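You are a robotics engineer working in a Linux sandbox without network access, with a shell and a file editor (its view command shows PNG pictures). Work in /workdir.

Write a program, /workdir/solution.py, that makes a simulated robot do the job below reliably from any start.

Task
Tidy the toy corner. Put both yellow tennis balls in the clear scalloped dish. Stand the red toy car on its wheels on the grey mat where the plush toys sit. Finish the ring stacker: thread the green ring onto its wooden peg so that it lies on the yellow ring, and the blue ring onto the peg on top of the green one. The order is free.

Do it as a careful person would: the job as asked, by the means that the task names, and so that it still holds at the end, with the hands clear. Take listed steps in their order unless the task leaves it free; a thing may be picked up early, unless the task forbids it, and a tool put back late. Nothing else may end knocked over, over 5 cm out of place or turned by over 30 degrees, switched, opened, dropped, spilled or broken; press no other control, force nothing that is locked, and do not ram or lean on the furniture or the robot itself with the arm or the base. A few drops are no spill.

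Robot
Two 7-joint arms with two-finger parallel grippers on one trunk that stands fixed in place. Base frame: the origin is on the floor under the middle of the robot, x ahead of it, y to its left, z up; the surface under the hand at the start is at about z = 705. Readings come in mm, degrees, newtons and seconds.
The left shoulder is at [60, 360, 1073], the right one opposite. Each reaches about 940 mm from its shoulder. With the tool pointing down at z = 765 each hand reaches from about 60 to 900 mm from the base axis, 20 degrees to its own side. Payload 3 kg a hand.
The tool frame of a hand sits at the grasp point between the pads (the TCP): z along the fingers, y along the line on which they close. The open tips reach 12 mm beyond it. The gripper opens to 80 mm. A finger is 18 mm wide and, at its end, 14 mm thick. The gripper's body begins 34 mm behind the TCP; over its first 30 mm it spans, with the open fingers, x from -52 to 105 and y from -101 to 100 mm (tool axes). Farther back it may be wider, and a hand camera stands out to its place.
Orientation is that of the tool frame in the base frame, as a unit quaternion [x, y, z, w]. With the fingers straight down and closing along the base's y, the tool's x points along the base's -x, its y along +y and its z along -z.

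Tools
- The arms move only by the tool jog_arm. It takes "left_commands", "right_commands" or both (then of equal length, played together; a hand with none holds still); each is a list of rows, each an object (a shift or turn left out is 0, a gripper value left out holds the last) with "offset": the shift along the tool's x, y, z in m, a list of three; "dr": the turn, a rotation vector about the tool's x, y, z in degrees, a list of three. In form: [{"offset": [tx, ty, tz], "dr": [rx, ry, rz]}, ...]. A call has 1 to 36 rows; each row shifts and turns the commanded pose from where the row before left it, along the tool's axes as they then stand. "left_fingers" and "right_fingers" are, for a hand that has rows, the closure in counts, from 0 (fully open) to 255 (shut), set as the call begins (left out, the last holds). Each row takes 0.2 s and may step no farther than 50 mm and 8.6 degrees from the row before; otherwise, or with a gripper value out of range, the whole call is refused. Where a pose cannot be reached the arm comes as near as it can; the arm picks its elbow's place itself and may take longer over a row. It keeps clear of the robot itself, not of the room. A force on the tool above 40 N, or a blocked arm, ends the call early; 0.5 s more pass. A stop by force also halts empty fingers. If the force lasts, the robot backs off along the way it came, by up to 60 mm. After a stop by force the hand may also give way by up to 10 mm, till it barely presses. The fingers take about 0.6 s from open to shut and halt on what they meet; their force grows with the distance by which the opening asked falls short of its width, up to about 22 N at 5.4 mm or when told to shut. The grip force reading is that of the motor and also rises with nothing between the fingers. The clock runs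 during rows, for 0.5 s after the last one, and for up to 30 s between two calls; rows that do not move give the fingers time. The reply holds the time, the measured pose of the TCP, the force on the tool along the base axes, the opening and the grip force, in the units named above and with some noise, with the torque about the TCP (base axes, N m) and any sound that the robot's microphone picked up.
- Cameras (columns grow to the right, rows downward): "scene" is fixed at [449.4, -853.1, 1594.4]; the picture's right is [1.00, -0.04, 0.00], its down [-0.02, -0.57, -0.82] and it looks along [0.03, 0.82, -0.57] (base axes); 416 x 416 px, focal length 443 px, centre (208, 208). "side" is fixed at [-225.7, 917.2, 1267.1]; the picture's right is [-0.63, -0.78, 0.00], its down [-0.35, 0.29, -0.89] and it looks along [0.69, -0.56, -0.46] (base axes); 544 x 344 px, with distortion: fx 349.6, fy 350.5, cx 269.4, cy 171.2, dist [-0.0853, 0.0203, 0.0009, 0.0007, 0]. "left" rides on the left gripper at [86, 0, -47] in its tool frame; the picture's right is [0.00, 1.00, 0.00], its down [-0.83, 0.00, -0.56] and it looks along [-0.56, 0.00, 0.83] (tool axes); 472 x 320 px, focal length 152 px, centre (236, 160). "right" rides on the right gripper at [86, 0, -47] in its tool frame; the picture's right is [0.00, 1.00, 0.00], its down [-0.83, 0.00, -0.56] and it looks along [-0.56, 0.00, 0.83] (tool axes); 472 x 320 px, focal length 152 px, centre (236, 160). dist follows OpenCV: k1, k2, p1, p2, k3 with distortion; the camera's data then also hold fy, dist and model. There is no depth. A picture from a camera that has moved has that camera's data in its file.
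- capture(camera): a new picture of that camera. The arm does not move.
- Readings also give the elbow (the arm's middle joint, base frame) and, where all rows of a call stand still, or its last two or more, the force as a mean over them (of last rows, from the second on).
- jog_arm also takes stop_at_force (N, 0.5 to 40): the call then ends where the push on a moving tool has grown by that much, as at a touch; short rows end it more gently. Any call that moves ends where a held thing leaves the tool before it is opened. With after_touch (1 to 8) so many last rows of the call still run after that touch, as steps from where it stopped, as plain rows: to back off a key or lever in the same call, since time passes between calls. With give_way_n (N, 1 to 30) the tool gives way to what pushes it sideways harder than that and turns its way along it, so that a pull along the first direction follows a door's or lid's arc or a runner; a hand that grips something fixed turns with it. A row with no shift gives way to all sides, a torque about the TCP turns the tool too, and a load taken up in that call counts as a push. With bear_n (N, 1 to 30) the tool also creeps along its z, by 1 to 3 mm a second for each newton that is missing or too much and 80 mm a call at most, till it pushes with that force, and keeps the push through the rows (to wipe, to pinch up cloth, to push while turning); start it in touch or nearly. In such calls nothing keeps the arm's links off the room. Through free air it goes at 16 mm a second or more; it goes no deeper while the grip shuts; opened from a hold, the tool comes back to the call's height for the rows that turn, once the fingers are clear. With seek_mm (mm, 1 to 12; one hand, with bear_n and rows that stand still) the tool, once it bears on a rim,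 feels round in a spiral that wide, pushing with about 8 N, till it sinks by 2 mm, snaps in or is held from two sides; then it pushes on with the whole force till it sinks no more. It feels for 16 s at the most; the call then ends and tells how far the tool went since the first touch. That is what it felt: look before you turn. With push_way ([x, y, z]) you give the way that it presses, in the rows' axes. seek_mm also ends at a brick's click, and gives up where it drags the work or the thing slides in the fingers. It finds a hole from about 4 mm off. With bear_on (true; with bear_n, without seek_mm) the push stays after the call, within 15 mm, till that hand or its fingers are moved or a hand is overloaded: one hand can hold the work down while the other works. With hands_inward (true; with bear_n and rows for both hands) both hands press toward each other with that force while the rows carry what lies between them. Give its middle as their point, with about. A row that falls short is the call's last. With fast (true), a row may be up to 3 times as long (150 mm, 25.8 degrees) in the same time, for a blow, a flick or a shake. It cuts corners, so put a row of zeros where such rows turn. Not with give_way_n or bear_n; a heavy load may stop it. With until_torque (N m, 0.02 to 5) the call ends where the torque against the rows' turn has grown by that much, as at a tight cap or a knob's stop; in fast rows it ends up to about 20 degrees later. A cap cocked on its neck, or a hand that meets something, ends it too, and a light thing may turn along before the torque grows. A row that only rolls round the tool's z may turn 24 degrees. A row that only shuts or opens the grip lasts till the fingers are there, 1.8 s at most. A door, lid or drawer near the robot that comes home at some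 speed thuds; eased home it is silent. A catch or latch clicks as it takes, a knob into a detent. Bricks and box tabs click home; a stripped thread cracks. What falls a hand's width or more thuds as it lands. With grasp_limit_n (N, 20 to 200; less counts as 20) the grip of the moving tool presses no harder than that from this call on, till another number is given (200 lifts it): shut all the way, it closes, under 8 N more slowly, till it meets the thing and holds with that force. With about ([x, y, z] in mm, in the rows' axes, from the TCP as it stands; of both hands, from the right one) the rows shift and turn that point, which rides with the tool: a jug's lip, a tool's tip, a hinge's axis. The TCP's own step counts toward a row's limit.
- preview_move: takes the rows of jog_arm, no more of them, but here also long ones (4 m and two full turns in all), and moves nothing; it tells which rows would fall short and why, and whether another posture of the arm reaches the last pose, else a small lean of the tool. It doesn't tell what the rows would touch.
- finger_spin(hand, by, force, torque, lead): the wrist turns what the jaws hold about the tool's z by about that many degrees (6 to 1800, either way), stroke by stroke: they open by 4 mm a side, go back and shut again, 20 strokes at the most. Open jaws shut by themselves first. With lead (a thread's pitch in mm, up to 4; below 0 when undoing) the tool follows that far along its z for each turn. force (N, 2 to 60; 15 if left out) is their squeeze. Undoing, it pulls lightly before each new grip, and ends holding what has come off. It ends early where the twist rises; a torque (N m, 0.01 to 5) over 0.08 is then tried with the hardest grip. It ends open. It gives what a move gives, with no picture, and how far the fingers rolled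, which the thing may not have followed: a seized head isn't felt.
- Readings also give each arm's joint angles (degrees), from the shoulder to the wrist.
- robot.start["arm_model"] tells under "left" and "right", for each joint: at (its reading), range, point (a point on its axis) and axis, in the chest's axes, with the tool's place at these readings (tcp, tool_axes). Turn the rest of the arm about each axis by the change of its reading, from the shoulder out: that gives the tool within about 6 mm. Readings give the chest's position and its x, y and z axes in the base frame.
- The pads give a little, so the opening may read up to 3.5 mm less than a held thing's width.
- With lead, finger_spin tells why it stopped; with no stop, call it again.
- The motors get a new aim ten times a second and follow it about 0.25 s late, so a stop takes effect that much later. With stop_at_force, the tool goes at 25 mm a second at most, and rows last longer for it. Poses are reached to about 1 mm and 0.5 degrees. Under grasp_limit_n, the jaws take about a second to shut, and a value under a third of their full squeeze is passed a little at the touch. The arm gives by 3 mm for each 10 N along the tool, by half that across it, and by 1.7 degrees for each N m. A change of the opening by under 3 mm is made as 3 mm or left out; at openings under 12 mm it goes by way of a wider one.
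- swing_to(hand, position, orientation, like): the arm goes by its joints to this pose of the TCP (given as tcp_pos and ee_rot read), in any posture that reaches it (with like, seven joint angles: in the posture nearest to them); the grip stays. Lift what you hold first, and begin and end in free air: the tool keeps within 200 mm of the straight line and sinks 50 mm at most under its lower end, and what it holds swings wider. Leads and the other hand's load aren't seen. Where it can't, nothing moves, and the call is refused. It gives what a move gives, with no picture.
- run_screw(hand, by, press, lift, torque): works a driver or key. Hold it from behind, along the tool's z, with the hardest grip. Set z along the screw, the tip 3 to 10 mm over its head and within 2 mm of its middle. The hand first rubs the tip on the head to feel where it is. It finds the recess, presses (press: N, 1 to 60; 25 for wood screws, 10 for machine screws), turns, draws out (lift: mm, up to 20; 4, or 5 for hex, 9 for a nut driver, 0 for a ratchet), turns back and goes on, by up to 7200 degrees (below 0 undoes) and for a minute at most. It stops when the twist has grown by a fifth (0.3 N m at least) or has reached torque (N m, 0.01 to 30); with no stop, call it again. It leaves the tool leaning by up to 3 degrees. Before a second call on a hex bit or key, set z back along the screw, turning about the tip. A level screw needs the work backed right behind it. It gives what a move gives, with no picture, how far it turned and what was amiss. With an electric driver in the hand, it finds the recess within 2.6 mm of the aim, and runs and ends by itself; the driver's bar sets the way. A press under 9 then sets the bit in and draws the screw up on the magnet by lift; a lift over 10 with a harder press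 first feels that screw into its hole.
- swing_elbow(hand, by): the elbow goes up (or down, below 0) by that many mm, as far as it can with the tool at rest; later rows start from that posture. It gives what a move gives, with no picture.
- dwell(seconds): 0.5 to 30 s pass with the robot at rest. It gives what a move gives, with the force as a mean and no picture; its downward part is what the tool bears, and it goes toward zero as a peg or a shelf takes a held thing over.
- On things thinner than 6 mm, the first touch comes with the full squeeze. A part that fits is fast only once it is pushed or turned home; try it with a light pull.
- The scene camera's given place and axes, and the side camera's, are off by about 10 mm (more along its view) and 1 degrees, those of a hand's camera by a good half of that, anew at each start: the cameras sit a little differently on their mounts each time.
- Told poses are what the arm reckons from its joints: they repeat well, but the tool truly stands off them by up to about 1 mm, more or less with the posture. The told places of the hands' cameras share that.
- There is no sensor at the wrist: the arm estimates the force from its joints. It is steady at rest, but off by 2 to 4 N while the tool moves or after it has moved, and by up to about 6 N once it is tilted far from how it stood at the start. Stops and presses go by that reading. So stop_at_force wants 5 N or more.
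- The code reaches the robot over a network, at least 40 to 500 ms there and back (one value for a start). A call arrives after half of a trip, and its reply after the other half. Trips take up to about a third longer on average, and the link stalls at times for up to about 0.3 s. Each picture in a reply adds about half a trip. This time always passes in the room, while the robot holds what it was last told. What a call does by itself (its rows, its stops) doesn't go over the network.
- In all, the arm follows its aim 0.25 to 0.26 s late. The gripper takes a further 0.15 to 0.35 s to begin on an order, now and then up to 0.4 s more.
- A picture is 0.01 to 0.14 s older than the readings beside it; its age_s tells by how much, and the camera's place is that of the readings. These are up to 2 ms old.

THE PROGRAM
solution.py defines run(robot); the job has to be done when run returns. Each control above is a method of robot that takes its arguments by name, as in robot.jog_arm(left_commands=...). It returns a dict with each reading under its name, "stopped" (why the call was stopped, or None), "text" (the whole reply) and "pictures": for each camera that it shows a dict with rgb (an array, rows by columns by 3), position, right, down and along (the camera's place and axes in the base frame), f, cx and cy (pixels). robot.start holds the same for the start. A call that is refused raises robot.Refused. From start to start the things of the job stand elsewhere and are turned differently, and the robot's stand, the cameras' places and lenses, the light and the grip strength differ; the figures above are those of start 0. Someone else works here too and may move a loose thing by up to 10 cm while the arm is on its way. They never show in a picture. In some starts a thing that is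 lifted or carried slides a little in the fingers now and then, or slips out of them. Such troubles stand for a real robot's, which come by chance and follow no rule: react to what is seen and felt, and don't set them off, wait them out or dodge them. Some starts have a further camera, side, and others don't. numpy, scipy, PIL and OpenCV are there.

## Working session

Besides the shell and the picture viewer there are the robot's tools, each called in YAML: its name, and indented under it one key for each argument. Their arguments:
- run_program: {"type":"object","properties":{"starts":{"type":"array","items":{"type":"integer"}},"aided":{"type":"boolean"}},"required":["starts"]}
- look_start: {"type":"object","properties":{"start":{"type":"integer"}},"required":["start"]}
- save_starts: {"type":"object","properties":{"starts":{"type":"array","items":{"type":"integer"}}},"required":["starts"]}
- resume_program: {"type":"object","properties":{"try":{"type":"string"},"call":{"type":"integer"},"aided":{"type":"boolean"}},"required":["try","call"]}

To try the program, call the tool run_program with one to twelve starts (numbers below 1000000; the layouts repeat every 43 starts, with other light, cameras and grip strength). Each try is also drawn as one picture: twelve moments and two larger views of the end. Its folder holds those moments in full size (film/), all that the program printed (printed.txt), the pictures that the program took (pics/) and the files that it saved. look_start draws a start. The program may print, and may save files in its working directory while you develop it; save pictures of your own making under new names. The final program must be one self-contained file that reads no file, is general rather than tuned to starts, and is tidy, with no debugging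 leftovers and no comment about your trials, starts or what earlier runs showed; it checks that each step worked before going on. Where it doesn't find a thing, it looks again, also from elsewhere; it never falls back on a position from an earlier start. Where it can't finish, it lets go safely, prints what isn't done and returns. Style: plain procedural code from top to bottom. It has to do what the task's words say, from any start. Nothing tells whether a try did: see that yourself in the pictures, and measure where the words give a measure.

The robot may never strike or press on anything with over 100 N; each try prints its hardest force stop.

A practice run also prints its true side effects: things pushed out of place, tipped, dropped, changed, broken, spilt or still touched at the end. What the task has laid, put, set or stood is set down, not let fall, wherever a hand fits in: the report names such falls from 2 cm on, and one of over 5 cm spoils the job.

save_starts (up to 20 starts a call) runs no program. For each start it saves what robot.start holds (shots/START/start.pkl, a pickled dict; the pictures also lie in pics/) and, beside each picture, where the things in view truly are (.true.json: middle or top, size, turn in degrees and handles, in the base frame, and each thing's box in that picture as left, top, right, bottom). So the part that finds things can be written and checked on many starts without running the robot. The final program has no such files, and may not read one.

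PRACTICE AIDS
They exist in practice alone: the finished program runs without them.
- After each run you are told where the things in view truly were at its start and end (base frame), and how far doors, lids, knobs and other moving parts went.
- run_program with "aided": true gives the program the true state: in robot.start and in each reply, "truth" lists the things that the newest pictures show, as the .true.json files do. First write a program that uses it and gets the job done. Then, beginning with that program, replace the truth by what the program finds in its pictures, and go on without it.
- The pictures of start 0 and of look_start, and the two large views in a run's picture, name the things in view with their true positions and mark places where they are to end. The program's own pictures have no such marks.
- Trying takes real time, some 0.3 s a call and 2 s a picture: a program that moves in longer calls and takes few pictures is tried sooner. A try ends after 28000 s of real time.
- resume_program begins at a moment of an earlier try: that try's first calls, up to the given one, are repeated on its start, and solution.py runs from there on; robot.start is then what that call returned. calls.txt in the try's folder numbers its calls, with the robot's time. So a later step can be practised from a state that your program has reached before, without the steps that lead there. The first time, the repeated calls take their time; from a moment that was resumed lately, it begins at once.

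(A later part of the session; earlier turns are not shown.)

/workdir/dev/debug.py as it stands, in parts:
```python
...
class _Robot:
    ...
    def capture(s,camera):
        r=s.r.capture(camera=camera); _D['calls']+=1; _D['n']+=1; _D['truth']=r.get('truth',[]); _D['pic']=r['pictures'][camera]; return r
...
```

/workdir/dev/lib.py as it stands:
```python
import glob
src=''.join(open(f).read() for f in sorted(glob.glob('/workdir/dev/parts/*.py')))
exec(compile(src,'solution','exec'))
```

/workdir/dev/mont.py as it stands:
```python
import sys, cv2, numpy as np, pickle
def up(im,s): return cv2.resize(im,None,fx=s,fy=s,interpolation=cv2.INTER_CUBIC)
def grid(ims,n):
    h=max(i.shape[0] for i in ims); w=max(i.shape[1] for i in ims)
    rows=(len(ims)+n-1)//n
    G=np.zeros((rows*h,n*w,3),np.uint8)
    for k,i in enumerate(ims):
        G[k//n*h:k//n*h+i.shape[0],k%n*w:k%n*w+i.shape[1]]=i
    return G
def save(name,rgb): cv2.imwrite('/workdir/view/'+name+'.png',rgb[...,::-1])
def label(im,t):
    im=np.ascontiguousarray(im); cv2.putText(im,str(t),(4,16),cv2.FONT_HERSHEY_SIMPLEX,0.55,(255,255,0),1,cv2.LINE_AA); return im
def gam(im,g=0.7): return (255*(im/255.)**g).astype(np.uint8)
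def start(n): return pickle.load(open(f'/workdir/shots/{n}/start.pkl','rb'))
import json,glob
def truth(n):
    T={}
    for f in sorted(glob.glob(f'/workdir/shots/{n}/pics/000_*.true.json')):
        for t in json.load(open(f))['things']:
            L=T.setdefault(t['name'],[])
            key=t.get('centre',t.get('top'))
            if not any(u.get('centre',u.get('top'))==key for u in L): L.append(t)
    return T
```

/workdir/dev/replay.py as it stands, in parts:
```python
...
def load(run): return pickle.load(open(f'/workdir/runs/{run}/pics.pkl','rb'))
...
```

run_program:
  starts: [0,1,2,3,5,14]
  aided: true

```text
start 0: the program ran to its end; ended at 143 s after 63 calls; force stops 0; side effects: none; picture: runs/032_start0/film.png
truly, at the start (base frame, mm): tennis ball middle [554.0, 588.0, 738.0], turned -4.0 degrees; clear scalloped dish middle [544.0, 312.0, 720.0], turned 68.0 degrees; tennis ball middle [321.0, 652.0, 738.0], turned 166.0 degrees; toy car middle [912.0, 179.0, 736.0], turned -19.0 degrees; grey top top [865.0, 659.0, 705.0], turned -90.0 degrees; green stacking ring middle [280.0, 209.0, 714.0], turned -1.0 degrees; ring stacker middle [632.0, 52.0, 776.0], turned -170.0 degrees; blue stacking ring middle [480.0, -61.0, 714.0], turned -90.0 degrees; yellow stacking ring middle [632.0, 52.0, 766.0], turned -171.0 degrees; orange stacking ring middle [632.0, 52.0, 748.0], turned -171.0 degrees; red stacking ring middle [632.0, 52.0, 730.0], turned -170.0 degrees; red cube block middle [630.0, -140.0, 721.0], turned -90.0 degrees; shape sorter lid middle [763.0, -215.0, 794.0], turned to -0.0 degrees (shut 0.0, open 115.0); blue cylinder block middle [608.0, -193.0, 724.0], turned -73.0 degrees; shape sorter box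 middle [765.0, -215.0, 747.0], turned -90.0 degrees; yellow triangle block middle [635.0, -243.0, 724.0], turned -56.0 degrees
truly, at the end (base frame, mm): tennis ball middle [554.0, 588.0, 738.0], turned -4.0 degrees; clear scalloped dish middle [544.0, 312.0, 720.0], turned 68.0 degrees; tennis ball middle [321.0, 652.0, 738.0], turned 166.0 degrees; toy car middle [807.0, 584.0, 736.0], turned -56.0 degrees; grey top top [865.0, 659.0, 705.0], turned -90.0 degrees; green stacking ring middle [280.0, 209.0, 714.0], turned -1.0 degrees; ring stacker middle [632.0, 52.0, 776.0], turned -170.0 degrees; blue stacking ring middle [480.0, -61.0, 714.0], turned -90.0 degrees; glockenspiel mallet middle [512.0, -470.0, 713.0], turned -90.0 degrees; toy glockenspiel middle [600.0, -470.0, 718.0], turned -90.0 degrees
truly, parts that move: shape sorter lid turns from 0 (shut) to 115 (open) degrees: -0 at the start, -0 to -0 on the way, -0 at the end; rear wheels of the red toy car turns from 0 (shut) to 360 (open) degrees: 0 at the start, -394.9 to 0 on the way, -394.9 at the end; front wheels of the red toy car turns from 0 (shut) to 360 (open) degrees: 0 at the start, -0.3 to 36.8 on the way, 34.8 at the end; top grey drawer slides from 0 (shut) to 296 (open) mm: 0 at the start, 0 to 0 on the way, 0 at the end
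t56 grasp car left place True (0.3s)
t61 TOPPLE -67 at [900. 176. 827.]
t68 carry place None (0.3s)
t104 grasp car left place True (1.2s)
end t143 pics 15 cpu 36

start 1: the program ran to its end; ended at 108 s after 51 calls; force stops 0; side effects: none; picture: runs/032_start1/film.png
truly, at the start (base frame, mm): tennis ball middle [491.0, 268.0, 738.0], turned 142.0 degrees; clear scalloped dish middle [525.0, -105.0, 720.0], turned -113.0 degrees; tennis ball middle [320.0, 45.0, 738.0], turned -98.0 degrees; toy car middle [771.0, -117.0, 736.0], turned 64.0 degrees; grey top top [865.0, 208.0, 705.0], turned -90.0 degrees; green stacking ring middle [290.0, -300.0, 714.0], turned -7.0 degrees; ring stacker middle [698.0, -360.0, 776.0], turned 44.0 degrees; blue stacking ring middle [543.0, -378.0, 714.0], turned 98.0 degrees; yellow stacking ring middle [698.0, -360.0, 766.0], turned 44.0 degrees; orange stacking ring middle [698.0, -360.0, 748.0], turned 44.0 degrees; red stacking ring middle [698.0, -360.0, 730.0], turned 44.0 degrees; red cube block middle [630.0, -590.0, 721.0], turned -90.0 degrees; rear wheels of the red toy car middle [755.0, -150.0, 721.0], turned to 0.0 degrees (shut 0.0, open 360.0); blue cylinder block middle [608.0, -643.0, 724.0], turned -73.0 degrees
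truly, at the end (base frame, mm): tennis ball middle [491.0, 268.0, 738.0], turned 142.0 degrees; clear scalloped dish middle [525.0, -105.0, 720.0], turned -113.0 degrees; tennis ball middle [320.0, 45.0, 738.0], turned -98.0 degrees; toy car middle [768.0, 136.0, 736.0], turned 70.0 degrees; grey top top [865.0, 208.0, 705.0], turned -90.0 degrees; green stacking ring middle [290.0, -300.0, 714.0], turned -7.0 degrees; ring stacker middle [698.0, -360.0, 776.0], turned 44.0 degrees; blue stacking ring middle [543.0, -378.0, 714.0], turned 98.0 degrees
truly, parts that move: rear wheels of the red toy car turns from 0 (shut) to 360 (open) degrees: 0 at the start, -0.3 to 2.7 on the way, 2.7 at the end; shape sorter lid turns from 0 (shut) to 115 (open) degrees: -0 at the start, -0 to -0 on the way, -0 at the end; front wheels of the red toy car turns from 0 (shut) to 360 (open) degrees: 0 at the start, -0.2 to 2.2 on the way, 2.2 at the end
t67 grasp car right place True (0.2s)
no topple possible
end t108 pics 12 cpu 24

start 2: the program ran to its end; ended at 95 s after 42 calls; force stops 0; side effects: none; picture: runs/032_start2/film.png
truly, at the start (base frame, mm): tennis ball middle [583.0, 736.0, 738.0], turned 127.0 degrees; clear scalloped dish middle [542.0, 432.0, 720.0], turned -27.0 degrees; tennis ball middle [380.0, 745.0, 738.0], turned 74.0 degrees; toy car middle [896.0, 246.0, 736.0], turned -128.0 degrees; grey top top [865.0, 658.0, 705.0], turned -90.0 degrees; green stacking ring middle [293.0, 89.0, 714.0], turned 152.0 degrees; ring stacker middle [548.0, 146.0, 776.0], turned 12.0 degrees; blue stacking ring middle [416.0, 80.0, 714.0], turned -90.0 degrees; yellow stacking ring middle [548.0, 146.0, 766.0], turned 12.0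 degrees; orange stacking ring middle [548.0, 146.0, 748.0], turned 12.0 degrees; red stacking ring middle [548.0, 146.0, 730.0], turned 12.0 degrees; red cube block middle [630.0, -140.0, 721.0], turned -90.0 degrees; blue cylinder block middle [608.0, -193.0, 724.0], turned -73.0 degrees; shape sorter lid middle [763.0, -215.0, 794.0], turned to -0.0 degrees (shut 0.0, open 115.0); yellow triangle block middle [635.0, -243.0, 724.0], turned -56.0 degrees; shape sorter box middle [765.0, -215.0, 747.0], turned -90.0 degrees
truly, at the end (base frame, mm): tennis ball middle [583.0, 736.0, 738.0], turned 127.0 degrees; clear scalloped dish middle [542.0, 432.0, 720.0], turned -27.0 degrees; tennis ball middle [380.0, 745.0, 738.0], turned 74.0 degrees; toy car middle [770.0, 562.0, 736.0], turned -160.0 degrees; grey top top [865.0, 658.0, 705.0], turned -90.0 degrees; green stacking ring middle [293.0, 89.0, 714.0], turned 152.0 degrees; ring stacker middle [548.0, 146.0, 776.0], turned 12.0 degrees; blue stacking ring middle [416.0, 80.0, 714.0], turned -90.0 degrees; glockenspiel mallet middle [512.0, -470.0, 713.0], turned -90.0 degrees; toy glockenspiel middle [600.0, -470.0, 718.0], turned -90.0 degrees
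truly, parts that move: shape sorter lid turns from 0 (shut) to 115 (open) degrees: -0 at the start, -0 to -0 on the way, -0 at the end; front wheels of the red toy car turns from 0 (shut) to 360 (open) degrees: 0 at the start, -13.5 to 0 on the way, -13.3 at the end; rear wheels of the red toy car turns from 0 (shut) to 360 (open) degrees: 0 at the start, -19 to 0 on the way, -15.4 at the end
t64 grasp car left shift True (0.3s)
no topple possible
end t94 pics 11 cpu 21

start 3: the program ran to its end; ended at 80 s after 40 calls; force stops 0; side effects: none; picture: runs/032_start3/film.png
truly, at the start (base frame, mm): tennis ball middle [582.0, 672.0, 738.0], turned -165.0 degrees; clear scalloped dish middle [500.0, 407.0, 720.0], turned -90.0 degrees; tennis ball middle [351.0, 622.0, 738.0], turned 130.0 degrees; toy car middle [920.0, 219.0, 736.0], turned -152.0 degrees; grey top top [865.0, 559.0, 705.0], turned -90.0 degrees; green stacking ring middle [344.0, 170.0, 714.0], turned -96.0 degrees; ring stacker middle [675.0, -18.0, 776.0], turned 143.0 degrees; blue stacking ring middle [500.0, 109.0, 714.0], turned -138.0 degrees; yellow stacking ring middle [675.0, -18.0, 766.0], turned 143.0 degrees; orange stacking ring middle [675.0, -18.0, 748.0], turned 143.0 degrees; red stacking ring middle [675.0, -18.0, 730.0], turned 143.0 degrees
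truly, at the end (base frame, mm): tennis ball middle [582.0, 672.0, 738.0], turned -165.0 degrees; clear scalloped dish middle [500.0, 407.0, 720.0], turned -90.0 degrees; tennis ball middle [351.0, 622.0, 738.0], turned 130.0 degrees; toy car middle [807.0, 485.0, 736.0], turned -124.0 degrees; grey top top [865.0, 559.0, 705.0], turned -90.0 degrees; green stacking ring middle [344.0, 170.0, 714.0], turned -96.0 degrees; ring stacker middle [675.0, -18.0, 776.0], turned 143.0 degrees; blue stacking ring middle [500.0, 109.0, 714.0], turned -138.0 degrees; glockenspiel mallet middle [512.0, -570.0, 713.0], turned -90.0 degrees
truly, parts that move: left birch drawer slides from 0 (shut) to 304 (open) mm: 0 at the start, 0 to 0 on the way, 0 at the end; shape sorter lid turns from 0 (shut) to 115 (open) degrees: -0 at the start, -0 to -0 on the way, -0 at the end; front wheels of the red toy car turns from 0 (shut) to 360 (open) degrees: 0 at the start, -2.2 to 0 on the way, -2 at the end; rear wheels of the red toy car turns from 0 (shut) to 360 (open) degrees: 0 at the start, -2.2 to 0 on the way, -2 at the end
t55 grasp car left place True (0.4s)
no topple possible
end t80 pics 12 cpu 22

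start 5: the program ran to its end; ended at 253 s after 93 calls; force stops 0; side effects: car tipped; car was dropped, not set down; toy car was let fall 8 cm into its place; picture: runs/032_start5/film.png
truly, at the start (base frame, mm): tennis ball middle [591.0, 396.0, 738.0], turned -97.0 degrees; clear scalloped dish middle [648.0, 98.0, 720.0], turned -78.0 degrees; tennis ball middle [321.0, 418.0, 738.0], turned -38.0 degrees; toy car middle [902.0, 95.0, 736.0], turned 23.0 degrees; grey top top [865.0, 458.0, 705.0], turned -90.0 degrees; green stacking ring middle [385.0, 65.0, 714.0], turned -99.0 degrees; ring stacker middle [781.0, -135.0, 776.0], turned 134.0 degrees; blue stacking ring middle [530.0, -109.0, 714.0], turned 38.0 degrees; yellow stacking ring middle [781.0, -135.0, 766.0], turned 134.0 degrees; orange stacking ring middle [781.0, -135.0, 748.0], turned 134.0 degrees; red cube block middle [630.0, -340.0, 721.0], turned -90.0 degrees; red stacking ring middle [781.0, -135.0, 730.0], turned 134.0 degrees; blue cylinder block middle [608.0, -393.0, 724.0], turned -73.0 degrees; shape sorter lid middle [763.0, -415.0, 794.0], turned to -0.0 degrees (shut 0.0, open 115.0); yellow triangle block middle [635.0, -443.0, 724.0], turned -56.0 degrees
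truly, at the end (base frame, mm): tennis ball middle [591.0, 396.0, 738.0], turned -97.0 degrees; clear scalloped dish middle [646.0, 99.0, 720.0], turned -77.0 degrees; tennis ball middle [321.0, 418.0, 738.0], turned -38.0 degrees; toy car middle [657.0, 161.0, 740.0], turned 65.0 degrees; grey top top [865.0, 458.0, 705.0], turned -90.0 degrees; green stacking ring middle [385.0, 65.0, 714.0], turned -99.0 degrees; ring stacker middle [781.0, -135.0, 776.0], turned 134.0 degrees; blue stacking ring middle [530.0, -109.0, 714.0], turned 38.0 degrees; green hexagon block middle [608.0, -499.0, 724.0], turned -39.0 degrees
truly, parts that move: shape sorter lid turns from 0 (shut) to 115 (open) degrees: -0 at the start, -0 to -0 on the way, -0 at the end; rear wheels of the red toy car turns from 0 (shut) to 360 (open) degrees: 0 at the start, -145.2 to 0 on the way, -145.2 at the end; front wheels of the red toy car turns from 0 (shut) to 360 (open) degrees: 0 at the start, -21.7 to 0 on the way, -21.7 at the end
t65 grasp car left shift True (0.2s)
t71 TOPPLE 63 at [785.  63. 832.]
t78 carry shift None (0.3s)
t86 plan_pick car@[656. 161. 740.] NONE (0.6s)
t96 approach car FAILED (5.2s)
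t96 plan_pick car@[656. 161. 740.] NONE (0.6s)
t105 approach car FAILED (4.1s)
t105 plan_pick car@[656. 162. 740.] NONE (0.7s)
t114 approach car FAILED (4.7s)
t114 plan_pick car@[656. 162. 740.] NONE (0.6s)
t120 approach car FAILED (3.3s)
t120 plan_pick car@[656. 162. 740.] NONE (0.6s)
t126 approach car FAILED (4.6s)
t126 plan_pick car@[656. 162. 740.] NONE (0.6s)
t134 approach car FAILED (3.5s)
t134 plan_pick car@[656. 162. 740.] NONE (0.6s)
t148 approach car FAILED (4.0s)
t148 plan_pick car@[656. 162. 740.] NONE (0.6s)
t162 approach car FAILED (4.4s)
t162 plan_pick car@[656. 162. 740.] NONE (0.6s)
t168 approach car FAILED (3.8s)
t168 plan_pick car@[656. 162. 740.] NONE (0.6s)
t177 approach car FAILED (3.3s)
t177 plan_pick car@[656. 162. 740.] NONE (0.6s)
t190 approach car FAILED (4.2s)
t190 plan_pick car@[656. 162. 740.] NONE (0.6s)
t204 approach car FAILED (4.8s)
t204 plan_pick car@[656. 162. 740.] NONE (0.6s)
t218 approach car FAILED (3.5s)
t218 plan_pick car@[656. 162. 740.] NONE (0.6s)
t231 approach car FAILED (4.3s)
t231 plan_pick car@[656. 162. 740.] NONE (0.6s)
t245 approach car FAILED (4.1s)
Not done: the red car is not on the mat
end t253 pics 24 cpu 86

start 14: the program ran to its end; ended at 144 s after 53 calls; force stops 0; side effects: car tipped; toy car was let fall 2 cm into its place; picture: runs/032_start14/film.png
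truly, at the start (base frame, mm): tennis ball middle [489.0, 321.0, 738.0], turned -141.0 degrees; clear scalloped dish middle [641.0, -109.0, 720.0], turned -171.0 degrees; tennis ball middle [393.0, -57.0, 738.0], turned 51.0 degrees; toy car middle [790.0, -398.0, 736.0], turned 67.0 degrees; grey top top [865.0, 208.0, 705.0], turned -90.0 degrees; green stacking ring middle [377.0, -361.0, 714.0], turned -126.0 degrees; ring stacker middle [647.0, -401.0, 776.0], turned 89.0 degrees; blue stacking ring middle [518.0, -348.0, 714.0], turned -80.0 degrees; yellow stacking ring middle [647.0, -401.0, 766.0], turned 89.0 degrees; orange stacking ring middle [647.0, -401.0, 748.0], turned 89.0 degrees; red stacking ring middle [647.0, -401.0, 730.0], turned 89.0 degrees; grey plush raccoon middle [1019.0, 176.0, 795.0]; left birch drawer middle [381.0, -306.0, 591.0], slid to 0.0 (shut 0.0, open 304.0); red plush dog middle [1017.0, 356.0, 808.0]; red cube block middle [630.0, -590.0, 721.0], turned -90.0 degrees
truly, at the end (base frame, mm): tennis ball middle [489.0, 321.0, 738.0], turned -141.0 degrees; clear scalloped dish middle [641.0, -109.0, 720.0], turned -171.0 degrees; tennis ball middle [393.0, -57.0, 738.0], turned 51.0 degrees; toy car middle [856.0, -456.0, 739.0], turned 8.0 degrees; grey top top [865.0, 208.0, 705.0], turned -90.0 degrees; green stacking ring middle [377.0, -361.0, 714.0], turned -126.0 degrees; ring stacker middle [647.0, -401.0, 776.0], turned 89.0 degrees; blue stacking ring middle [518.0, -348.0, 714.0], turned -80.0 degrees; yellow stacking ring middle [647.0, -401.0, 766.0], turned 89.0 degrees
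truly, parts that move: left birch drawer slides from 0 (shut) to 304 (open) mm: 0 at the start, 0 to 0 on the way, 0 at the end; rear wheels of the red toy car turns from 0 (shut) to 360 (open) degrees: 0 at the start, -643.3 to 0.8 on the way, -643.3 at the end; shape sorter lid turns from 0 (shut) to 115 (open) degrees: -0 at the start, -0 to -0 on the way, -0 at the end; front wheels of the red toy car turns from 0 (shut) to 360 (open) degrees: 0 at the start, 0 to 72.7 on the way, 72.7 at the end
t68 grasp car right place True (0.3s)
t74 TOPPLE -66 at [ 767. -353.  827.]
t81 carry place None (0.3s)
t104 forget car@[ 766. -356.  736.] (0.0s)
t104 forget car@[1007.  397.  736.] (0.0s)
t104 forget car@[976. 355. 736.] (0.0s)
t104 forget car@[976. 358. 736.] (0.0s)
t104 forget car@[977. 356. 736.] (0.0s)
t104 forget car@[977. 357. 736.] (0.0s)
t104 forget car@[975. 358. 736.] (0.0s)
t104 forget car@[975. 358. 736.] (0.0s)
Not done: the red car is not on the mat
end t143 pics 18 cpu 59
```

```bash
cd /workdir/dev; grep -v '^  #' ../runs/032_start14/log.txt | cut -c1-260 | tail -32; python3 - <<'E'
from replay import *
for run in ('032_start14','032_start5','032_start0'):
    P=load(run)
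    for i,(c,p,r,T,m,corner,l) in enumerate(P):
        u=[u for u in T if 'toy car' in u['name']]
        if i in (8,9,10,11): print(run,i+1,c,u)
E
```

```text
t68 grasp car right place True (0.3s)
t74 TOPPLE -66 at [ 767. -353.  827.]
t81 carry place None (0.3s)
 #38 look 9 right di(q0.92 d461)[-1.6 -1.5] st(q0.68 d365)[-0.5  0.4] ba(q0.86 d609)[-0.2  0.8] gr(q0.84 d547)[-1.1 -0.1] bl(q1.00 d458)[-0.7 -0.1]
      moved toy car [790.0, -398.0, 736.0] -> [856.0, -456.0, 739.0]
 #42 look 10 right st(q0.66 d258)[-0.9  0.8] gr(q0.65 d469)[-1.  -0.2] bl(q0.80 d354)[-0.7 -0. ]
 #44 look 11 right di(q0.79 d412)[-1.6 -1.6] st(q0.54 d323)[-0.6  0.6] ba(q0.85 d570)[-0.3  0.8] bl(q0.62 d416)[-0.8 -0. ] ma(q0.48 d491)@[660. -14. 705.]
t104 forget car@[ 766. -356.  736.] (0.0s)
t104 check_on car False (7.8s)
t104 forget car@[1007.  397.  736.] (0.0s)
t104 check_on car False (0.7s)
 #45 look 12 scene st(q0.60 d841)[-0.6  0.5] ba(q0.81 d1081)[-0.3  0.8] gr(q1.00 d927)[-1.  -0.1] bl(q1.00 d906)[-0.8  0. ] ca(q0.73 d1415)[119.8 810.8]y78 r90tilt149
t104 forget car@[976. 355. 736.] (0.0s)
t104 check_on car False (0.7s)
 #46 look 13 scene st(q0.66 d841)[-0.7  0.5] ba(q0.83 d1081)[-0.3  0.8] gr(q1.00 d927)[-1.  -0.1] bl(q1.00 d907)[-0.8  0.1] ca(q0.71 d1418)[119.5 814.4]y83 r90tilt149
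t104 forget car@[976. 358. 736.] (0.0s)
t104 check_on car False (0.7s)
 #47 look 14 scene st(q0.68 d841)[-0.7  0.4] ba(q0.83 d1082)[-0.3  0.8] gr(q1.00 d927)[-1.  -0.2] bl(q1.00 d906)[-0.8  0.2] ca(q0.73 d1416)[121.2 811.8]y75 r90tilt149
t104 forget car@[977. 356. 736.] (0.0s)
t104 check_on car False (0.7s)
 #48 look 15 scene st(q0.64 d841)[-0.7  0.3] ba(q0.81 d1081)[-0.3  0.8] gr(q1.00 d927)[-0.9 -0.2] bl(q0.98 d906)[-0.7  0.2] ca(q0.76 d1416)[121.4 812.5]y75 r90tilt149
t104 forget car@[977. 357. 736.] (0.0s)
t104 check_on car False (0.7s)
 #49 look 16 scene st(q0.65 d841)[-0.7  0.3] ba(q0.86 d1081)[-0.4  0.8] gr(q1.00 d927)[-0.9 -0.2] bl(q1.00 d906)[-0.7  0.2] ca(q0.64 d1418)[119.1 813.5]y82 r90tilt149
t104 forget car@[975. 358. 736.] (0.0s)
t104 check_on car False (0.7s)
 #50 look 17 scene st(q0.75 d840)[-0.8  0.3] ba(q0.88 d1081)[-0.4  0.8] gr(q1.00 d927)[-0.9 -0.2] bl(q1.00 d906)[-0.7  0.3] ca(q0.69 d1417)[118.7 813.9]y83 r90tilt149
t104 forget car@[975. 358. 736.] (0.0s)
t104 check_on car False (0.7s)
 #51 look 18 scene st(q0.65 d841)[-0.8  0.3] ba(q0.86 d1081)[-0.4  0.8] gr(q1.00 d927)[-0.9 -0.2] bl(q1.00 d906)[-0.7  0.3] ca(q0.75 d1416)[121.2 811.6]y74 r90tilt149
end t143 pics 18 cpu 59
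scene [ 8.3  3.5 10.7] [-0.9  1.8 -0.6] right [-3.3 -3.8  1.1] [-0.2  0.3 -0. ] left [ -0.4   1.7 -10.9] [-0.3 -0.   0. ] side [ 0.4 -1.   7.6] [-0.1 -0.2 -0.2]
032_start14 9 right [{'name': 'toy car', 'centre': [856.0, -456.0, 739.0], 'size': [125.0, 62.0, 62.0], 'yaw': 8.0, 'tilt': 149, 'foot_top_z': [680.0, 797.0]}, {'name': 'rear wheels of the red toy car', 'centre': [832.0, -459.0, 770.0], 'moves': 'turns', 'axis': [0.13, -0.99, 0.0], 'pivot': [832.0, -459.0, 770.0], 'now': -643.3, 'shut_open': [0.0, 360.0]}, {'name': 'front wheels of the red toy car', 'centre': [894.0, -451.0, 733.0], 'moves': 'turns', 'axis': [0.13, -0.99, 0.0], 'pivot': [894.0, -451.0, 733.0], 'now': 72.7, 'shut_open': [0.0, 360.0]}]
032_start14 10 right [{'name': 'toy car', 'centre': [856.0, -456.0, 739.0], 'size': [125.0, 62.0, 62.0], 'yaw': 8.0, 'tilt': 149, 'foot_top_z': [680.0, 797.0]}, {'name': 'rear wheels of the red toy car', 'centre': [832.0, -459.0, 770.0], 'moves': 'turns', 'axis': [0.13, -0.99, 0.0], 'pivot': [832.0, -459.0, 770.0], 'now': -643.3, 'shut_open': [0.0, 360.0]}, {'name': 'front wheels of the red toy car', 'centre': [894.0, -451.0, 733.0], 'moves': 'turns', 'axis': [0.13, -0.99, 0.0], 'pivot': [894.0, -451.0, 733.0], 'now': 72.7, 'shut_open': [0.0, 360.0]}]
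032_start14 11 right [{'name': 'toy car', 'centre': [856.0, -456.0, 739.0], 'size': [125.0, 62.0, 62.0], 'yaw': 8.0, 'tilt': 149, 'foot_top_z': [680.0, 797.0]}, {'name': 'rear wheels of the red toy car', 'centre': [832.0, -459.0, 770.0], 'moves': 'turns', 'axis': [0.13, -0.99, 0.0], 'pivot': [832.0, -459.0, 770.0], 'now': -643.3, 'shut_open': [0.0, 360.0]}, {'name': 'front wheels of the red toy car', 'centre': [894.0, -451.0, 733.0], 'moves': 'turns', 'axis': [0.13, -0.99, 0.0], 'pivot': [894.0, -451.0, 733.0], 'now': 72.7, 'shut_open': [0.0, 360.0]}]
032_start14 12 scene [{'name': 'toy car', 'centre': [856.0, -456.0, 739.0], 'size': [125.0, 62.0, 62.0], 'yaw': 8.0, 'tilt': 149, 'foot_top_z': [680.0, 797.0]}, {'name': 'rear wheels of the red toy car', 'centre': [832.0, -459.0, 770.0], 'moves': 'turns', 'axis': [0.13, -0.99, 0.0], 'pivot': [832.0, -459.0, 770.0], 'now': -643.3, 'shut_open': [0.0, 360.0]}, {'name': 'front wheels of the red toy car', 'centre': [894.0, -451.0, 733.0], 'moves': 'turns', 'axis': [0.13, -0.99, 0.0], 'pivot': [894.0, -451.0, 733.0], 'now': 72.7, 'shut_open': [0.0, 360.0]}]
032_start5 9 left [{'name': 'toy car', 'centre': [657.0, 161.0, 740.0], 'size': [125.0, 62.0, 62.0], 'yaw': 65.0, 'tilt': 180, 'foot_top_z': [709.0, 771.0]}, {'name': 'rear wheels of the red toy car', 'centre': [641.0, 128.0, 754.0], 'moves': 'turns', 'axis': [0.9, -0.43, 0.0], 'pivot': [641.0, 128.0, 754.0], 'now': -145.2, 'shut_open': [0.0, 360.0]}, {'name': 'front wheels of the red toy car', 'centre': [672.0, 194.0, 754.0], 'moves': 'turns', 'axis': [0.9, -0.43, 0.0], 'pivot': [672.0, 194.0, 754.0], 'now': -21.7, 'shut_open': [0.0, 360.0]}]
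032_start5 10 left [{'name': 'toy car', 'centre': [657.0, 161.0, 740.0], 'size': [125.0, 62.0, 62.0], 'yaw': 65.0, 'tilt': 180, 'foot_top_z': [709.0, 771.0]}, {'name': 'front wheels of the red toy car', 'centre': [672.0, 194.0, 754.0], 'moves': 'turns', 'axis': [0.9, -0.43, 0.0], 'pivot': [672.0, 194.0, 754.0], 'now': -21.7, 'shut_open': [0.0, 360.0]}, {'name': 'rear wheels of the red toy car', 'centre': [641.0, 128.0, 754.0], 'moves': 'turns', 'axis': [0.9, -0.43, 0.0], 'pivot': [641.0, 128.0, 754.0], 'now': -145.2, 'shut_open': [0.0, 360.0]}]
032_start5 11 left [{'name': 'toy car', 'centre': [657.0, 161.0, 740.0], 'size': [125.0, 62.0, 62.0], 'yaw': 65.0, 'tilt': 180, 'foot_top_z': [709.0, 771.0]}, {'name': 'front wheels of the red toy car', 'centre': [672.0, 194.0, 754.0], 'moves': 'turns', 'axis': [0.9, -0.43, 0.0], 'pivot': [672.0, 194.0, 754.0], 'now': -21.7, 'shut_open': [0.0, 360.0]}, {'name': 'rear wheels of the red toy car', 'centre': [641.0, 128.0, 754.0], 'moves': 'turns', 'axis': [0.9, -0.43, 0.0], 'pivot': [641.0, 128.0, 754.0], 'now': -145.2, 'shut_open': [0.0, 360.0]}]
032_start5 12 left [{'name': 'toy car', 'centre': [657.0, 161.0, 740.0], 'size': [125.0, 62.0, 62.0], 'yaw': 65.0, 'tilt': 180, 'foot_top_z': [709.0, 771.0]}, {'name': 'rear wheels of the red toy car', 'centre': [641.0, 128.0, 754.0], 'moves': 'turns', 'axis': [0.9, -0.43, 0.0], 'pivot': [641.0, 128.0, 754.0], 'now': -145.2, 'shut_open': [0.0, 360.0]}, {'name': 'front wheels of the red toy car', 'centre': [672.0, 194.0, 754.0], 'moves': 'turns', 'axis': [0.9, -0.43, 0.0], 'pivot': [672.0, 194.0, 754.0], 'now': -21.7, 'shut_open': [0.0, 360.0]}]
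032_start0 9 left [{'name': 'toy car', 'centre': [849.0, 225.0, 736.0], 'size': [125.0, 62.0, 62.0], 'yaw': -72.0, 'tilt': 0, 'foot_top_z': [705.0, 767.0]}, {'name': 'front wheels of the red toy car', 'centre': [861.0, 191.0, 721.0], 'moves': 'turns', 'axis': [0.95, 0.31, 0.0], 'pivot': [861.0, 191.0, 721.0], 'now': 33.5, 'shut_open': [0.0, 360.0]}, {'name': 'rear wheels of the red toy car', 'centre': [838.0, 260.0, 721.0], 'moves': 'turns', 'axis': [0.95, 0.31, 0.0], 'pivot': [838.0, 260.0, 721.0], 'now': -394.0, 'shut_open': [0.0, 360.0]}]
032_start0 10 left [{'name': 'toy car', 'centre': [849.0, 225.0, 736.0], 'size': [125.0, 62.0, 62.0], 'yaw': -72.0, 'tilt': 0, 'foot_top_z': [705.0, 767.0]}, {'name': 'rear wheels of the red toy car', 'centre': [838.0, 260.0, 721.0], 'moves': 'turns', 'axis': [0.95, 0.31, 0.0], 'pivot': [838.0, 260.0, 721.0], 'now': -394.0, 'shut_open': [0.0, 360.0]}, {'name': 'front wheels of the red toy car', 'centre': [861.0, 191.0, 721.0], 'moves': 'turns', 'axis': [0.95, 0.31, 0.0], 'pivot': [861.0, 191.0, 721.0], 'now': 33.5, 'shut_open': [0.0, 360.0]}]
032_start0 11 left [{'name': 'toy car', 'centre': [849.0, 225.0, 736.0], 'size': [125.0, 62.0, 62.0], 'yaw': -72.0, 'tilt': 0, 'foot_top_z': [705.0, 767.0]}, {'name': 'rear wheels of the red toy car', 'centre': [838.0, 260.0, 721.0], 'moves': 'turns', 'axis': [0.95, 0.31, 0.0], 'pivot': [838.0, 260.0, 721.0], 'now': -394.0, 'shut_open': [0.0, 360.0]}, {'name': 'front wheels of the red toy car', 'centre': [861.0, 191.0, 721.0], 'moves': 'turns', 'axis': [0.95, 0.31, 0.0], 'pivot': [861.0, 191.0, 721.0], 'now': 33.5, 'shut_open': [0.0, 360.0]}]
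032_start0 12 scene [{'name': 'toy car', 'centre': [827.0, 405.0, 755.0], 'size': [125.0, 62.0, 62.0], 'yaw': -64.0, 'tilt': 0, 'foot_top_z': [724.0, 786.0]}, {'name': 'rear wheels of the red toy car', 'centre': [811.0, 437.0, 740.0], 'moves': 'turns', 'axis': [0.9, 0.44, 0.0], 'pivot': [811.0, 437.0, 740.0], 'now': -393.9, 'shut_open': [0.0, 360.0]}, {'name': 'front wheels of the red toy car', 'centre': [843.0, 372.0, 740.0], 'moves': 'turns', 'axis': [0.9, 0.44, 0.0], 'pivot': [843.0, 372.0, 740.0], 'now': 33.6, 'shut_open': [0.0, 360.0]}]
```

```bash
cd /workdir/runs; ls | sed 's/_start.*//' | uniq -c | tr '\n' ' '; echo; grep -H "STOP.*car" */log.txt | cut -c1-170 | head -60
```

```text
      1 002       2 003       1 004       1 005       4 006       6 007      11 008      12 009       6 010      10 011       3 013      12 014      12 015       1 016       4 017       3 018      12 019       8 020      12 021       3 023      12 024       6 025      12 027       3 028       1 030      12 031       6 032 
017_start0/log.txt:t62 STOP jog_arm car z31 the held thing left the tool; the commanded pose i
017_start28/log.txt:t63 STOP jog_arm car z31 the held thing left the tool; the commanded pose i
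```

```bash
cd /workdir/runs/031_start100; sed -n 25,45p calls.txt | cut -c1-330; ls; ls film
```

```text
25 53.6 s capture
26 58.7 s jog_arm
27 63.5 s jog_arm
28 63.6 s capture
29 66.5 s jog_arm
30 67.8 s jog_arm
31 70.5 s jog_arm
32 71.9 s dwell
33 73.4 s jog_arm
34 76.0 s jog_arm
35 78.5 s dwell
36 78.5 s capture
37 82.3 s swing_to
38 83.9 s swing_to
39 85.5 s swing_to
40 85.5 s capture
41 88.0 s swing_to
42 88.1 s capture
43 91.8 s swing_to
44 94.0 s swing_to
45 94.1 s capture
calls.txt
film
film.png
pics
printed.txt
solution.py
00_0s.png
01_54s.png
02_98s.png
03_135s.png
04_188s.png
05_233s.png
06_307s.png
07_342s.png
08_425s.png
09_486s.png
10_508s.png
11_584s.png
```

```bash
cd /workdir/runs; for d in 0*; do n=$(grep -c dwell $d/calls.txt 2>/dev/null); if [ "${n:-0}" -gt 0 ]; then echo -n "$d:$n "; fi; done; echo; grep -H -E "STOP.*(left the tool|held thing)" */log.txt | cut -c1-110 | awk '{print $1,$4,$5}' | tr '\n' ';'; echo; grep -H -E "DROP car" */log.txt | cut -c1-100
```

```text
002_start0:1 005_start0:1 007_start19:1 007_start2:1 007_start3:1 007_start4:1 009_start53:3 010_start55:5 010_start56:4 010_start57:3 010_start58:2 010_start59:6 010_start60:3 011_start26:2 011_start27:2 011_start29:2 014_start113:2 014_start86:2 014_start91:2 014_start99:1 017_start0:1 017_start28:1 019_start177:2 019_start183:2 019_start184:1 019_start187:1 020_start194:5 020_start195:2 020_start196:4 020_start198:8 020_start200:6 020_start201:4 020_start216:3 020_start223:5 021_start30:2 021_start34:1 021_start39:2 021_start40:1 023_start36:2 023_start79:1 024_start78:1 025_start208:2 027_start64:1 027_start69:1 027_start70:2 027_start72:4 028_start113:4 030_start70:3 031_start100:2 031_start107:1 031_start98:2 032_start0:1 032_start14:1 032_start5:1 
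005_start0/log.txt:t110 stopped in;007_start19/log.txt:t155 stopped in;007_start2/log.txt:t174 stopped in;007_start3/log.txt:t86 stopped in;007_start4/log.txt:t134 stopped in;008_start13/log.txt:t212 stopped in;009_start53/log.txt:t105 green z27;009_start53/log.txt:t193 the held;010_start55/log.txt:t218 blue z54;010_start59/log.txt:t209 green z28;011_start26/log.txt:t183 blue z83;011_start27/log.txt:t197 green z106;011_start29/log.txt:t139 green z54;014_start113/log.txt:t168 green z27;014_start86/log.txt:t143 green z27;014_start91/log.txt:t95 green z27;014_start99/log.txt:t349 the held;017_start0/log.txt:t62 car z31;017_start28/log.txt:t63 car z31;019_start177/log.txt:t149 blue z39;019_start183/log.txt:t111 green z28;019_start184/log.txt:t217 the held;019_start187/log.txt:t208 the held;020_start194/log.txt:t234 blue z58;020_start198/log.txt:t135 green z27;020_start198/log.txt:t162 green z28;020_start198/log.txt:t195 green z44;020_start216/log.txt:t270 the held;020_start223/log.txt:t265 ball z69;023_start36/log.txt:t126 green z27;023_start79/log.txt:t213 the held;024_start78/log.txt:t210 the held;025_start208/log.txt:t145 green z26;028_start113/log.txt:t185 green z27;028_start113/log.txt:t257 blue z28;
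010_start56/log.txt:t74 DROP car [588. -31. 754.]
010_start57/log.txt:t78 DROP car [832. -17. 755.]
010_start58/log.txt:t72 DROP car [837. -78. 754.]
010_start59/log.txt:t108 DROP car [806.  91. 780.]
020_start195/log.txt:t68 DROP car [797. 149. 747.]
020_start196/log.txt:t77 DROP car [ 832. -128.  751.]
020_start198/log.txt:t65 DROP car [842. 404. 754.]
020_start200/log.txt:t73 DROP car [806. 585. 736.]
020_start201/log.txt:t105 DROP car [ 763. -130.  753.]
020_start216/log.txt:t75 DROP car [758. 136. 746.]
```

```bash
cd /workdir/dev; ls ../runs/031_start100/pics | grep png | head -24 | tr '\n' ' '; python3 - <<'E'
from mont import *
d='/workdir/runs/031_start100/pics/'
import glob
fs=sorted(glob.glob(d+'*.png'))
sel=[f for f in fs if f.split('/')[-1][:3] in ('028','036','040','042')]
print(sel)
save('a',grid([label(up(gam(cv2.imread(f)[...,::-1]),1.3),f.split('/')[-1]) for f in sel],2))
E
```

```text
000_left.png 000_right.png 000_scene.png 000_side.png 005_right.png 008_right.png 010_right.png 018_left.png 022_left.png 026_left.png 033_right.png 037_right.png 048_right.png 053_right.png 055_right.png 059_right.png 060_scene.png 062_right.png 063_scene.png 065_right.png 066_scene.png 070_right.png 071_scene.png 073_right.png []Traceback (most recent call last):
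  File "<stdin>", line 7, in <module>
  File "/workdir/dev/mont.py", line 4, in grid
    h=max(i.shape[0] for i in ims); w=max(i.shape[1] for i in ims)
ValueError: max() iterable argument is empty
```

```bash
cd /workdir/dev; python3 - <<'E'
from mont import *
d='/workdir/runs/031_start100/pics/'
import glob
fs=sorted(glob.glob(d+'*.png'))
sel=[f for f in fs if f.split('/')[-1][:3] in ('033','037','048','053')]
save('a',grid([label(up(gam(cv2.imread(f)[...,::-1]),1.3),f.split('/')[-1]) for f in sel],2))
E
```

```text
(no output)
```

View /workdir/view/a.png

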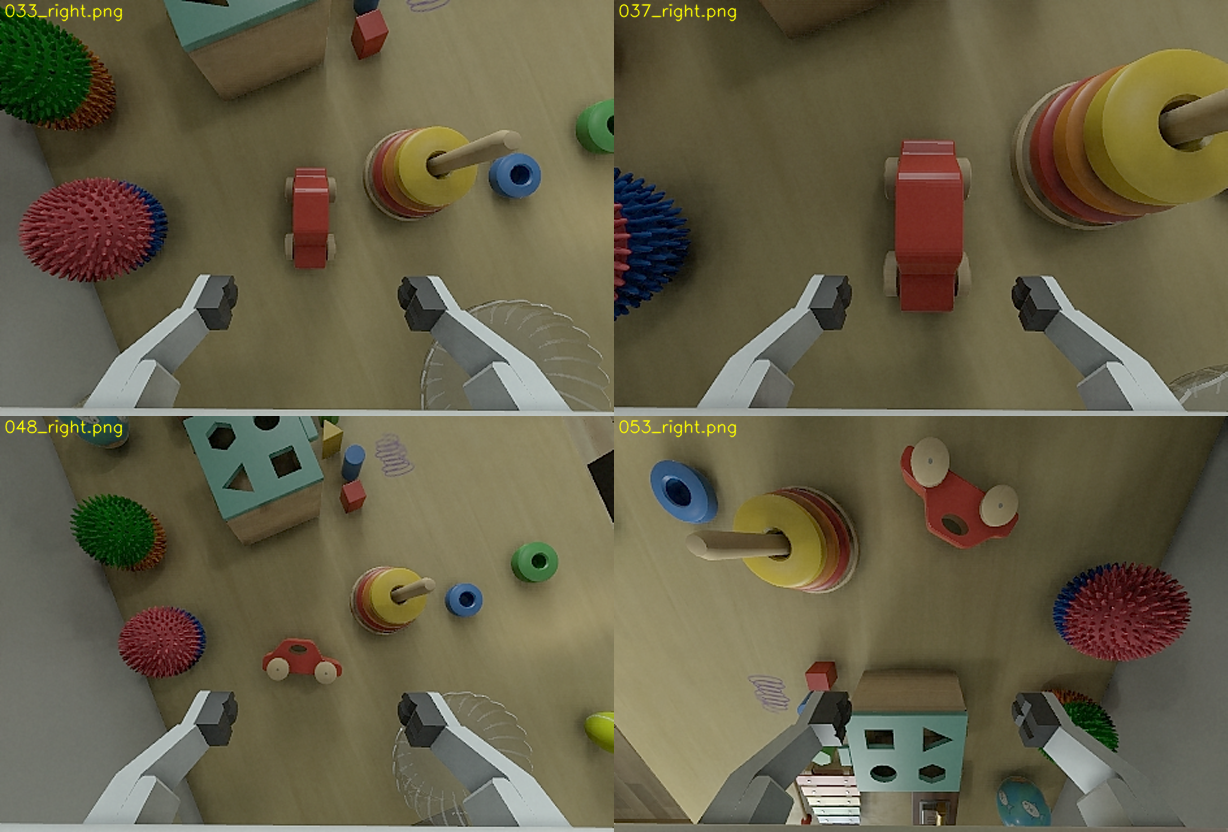

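```bash
cd /workdir; cat > solution.py <<'E'
def run(robot):
    s=robot.start
    print({k:v for k,v in s.items() if k.startswith('right') or k in('t','stopped')})
    for c in ('right','scene'):
        r=robot.capture(camera=c)
        print([u for u in r['truth'] if u['name']=='toy car'], r['right_width'])
E
```

```text
(no output)
```

resume_program:
  try: "031_start100"
  call: 31
  aided: true

```text
start 100: the program crashed; ended at 71 s after 1 calls; force stops 0; side effects: car tipped; picture: runs/033_start100/film.png
truly, at the start (base frame, mm): tennis ball middle [489.0, 321.0, 738.0], turned -140.0 degrees; clear scalloped dish middle [641.0, -109.0, 720.0], turned -171.0 degrees; tennis ball middle [393.0, -57.0, 738.0], turned 52.0 degrees; toy car middle [790.0, -398.0, 736.0], turned 68.0 degrees; grey top top [865.0, 209.0, 705.0], turned -90.0 degrees; green stacking ring middle [377.0, -361.0, 714.0], turned -126.0 degrees; ring stacker middle [647.0, -401.0, 776.0], turned 89.0 degrees; blue stacking ring middle [518.0, -348.0, 714.0], turned -80.0 degrees; yellow stacking ring middle [647.0, -401.0, 766.0], turned 89.0 degrees; orange stacking ring middle [647.0, -401.0, 748.0], turned 89.0 degrees; red stacking ring middle [647.0, -401.0, 730.0], turned 89.0 degrees
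truly, at the end (base frame, mm): tennis ball middle [489.0, 321.0, 738.0], turned -140.0 degrees; clear scalloped dish middle [641.0, -109.0, 720.0], turned -171.0 degrees; tennis ball middle [393.0, -57.0, 738.0], turned 52.0 degrees; toy car middle [817.0, -364.0, 736.0], turned 153.0 degrees; grey top top [865.0, 209.0, 705.0], turned -90.0 degrees; green stacking ring middle [377.0, -361.0, 714.0], turned -126.0 degrees; ring stacker middle [647.0, -401.0, 776.0], turned 89.0 degrees; blue stacking ring middle [518.0, -348.0, 714.0], turned -80.0 degrees; front wheels of the red toy car middle [791.0, -335.0, 736.0], turned to 88.2 degrees (shut 0.0, open 360.0); rear wheels of the red toy car middle [856.0, -368.0, 736.0], turned to 99.1 degrees (shut 0.0, open 360.0); yellow stacking ring middle [647.0, -401.0, 766.0], turned 89.0 degrees; orange stacking ring middle [647.0, -401.0, 748.0], turned 89.0 degrees; red stacking ring middle [647.0, -401.0, 730.0], turned 89.0 degrees; pink and blue spiky ball middle [1000.0, -473.0, 759.0], turned -90.0 degrees; shape sorter lid middle [763.0, -665.0, 794.0], turned to -0.0 degrees (shut 0.0, open 115.0); red cube block middle [630.0, -590.0, 721.0], turned -90.0 degrees
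truly, parts that move: rear wheels of the red toy car turns from 0 (shut) to 360 (open) degrees: 0 at the start, -0.2 to 99.1 on the way, 99.1 at the end; shape sorter lid turns from 0 (shut) to 115 (open) degrees: -0 at the start, -0 to -0 on the way, -0 at the end; front wheels of the red toy car turns from 0 (shut) to 360 (open) degrees: 0 at the start, -0.4 to 88.2 on the way, 88.2 at the end; left birch drawer slides from 0 (shut) to 304 (open) mm: 0 at the start, 0 to 0 on the way, 0 at the end; top grey drawer slides from 0 (shut) to 296 (open) mm: 0 at the start, 0 to 0 on the way, 0 at the end
{'stopped': 'stopped in row 6 (right hand): the held thing left the tool; the commanded pose is now the measured one', 't': 70.5, 'right_tcp_pos': [790.3, -395.7, 837.1], 'right_ee_rot': [-0.526, 0.795, -0.169, -0.25], 'right_force': [-0.2, -0.1, -0.2], 'right_moment': [0.17, -0.08, -0.11], 'right_width': 0.0, 'right_finger_force': 22.4, 'right_joint angles': [9.5, 63.2, -8.3, 55.2, -23.9, 80.0, -54.5], 'right_elbow': [375.9, -319.0, 1142.9], "right joints allow a turn about the tool's z of": [190.0, -160.0]}
Traceback (most recent call last):
  File "solution.py", line 6, in run
    print([u for u in r['truth'] if u['name']=='toy car'], r['right_width'])
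                                                           ~^^^^^^^^^^^^^^^
KeyError: 'right_width'
```

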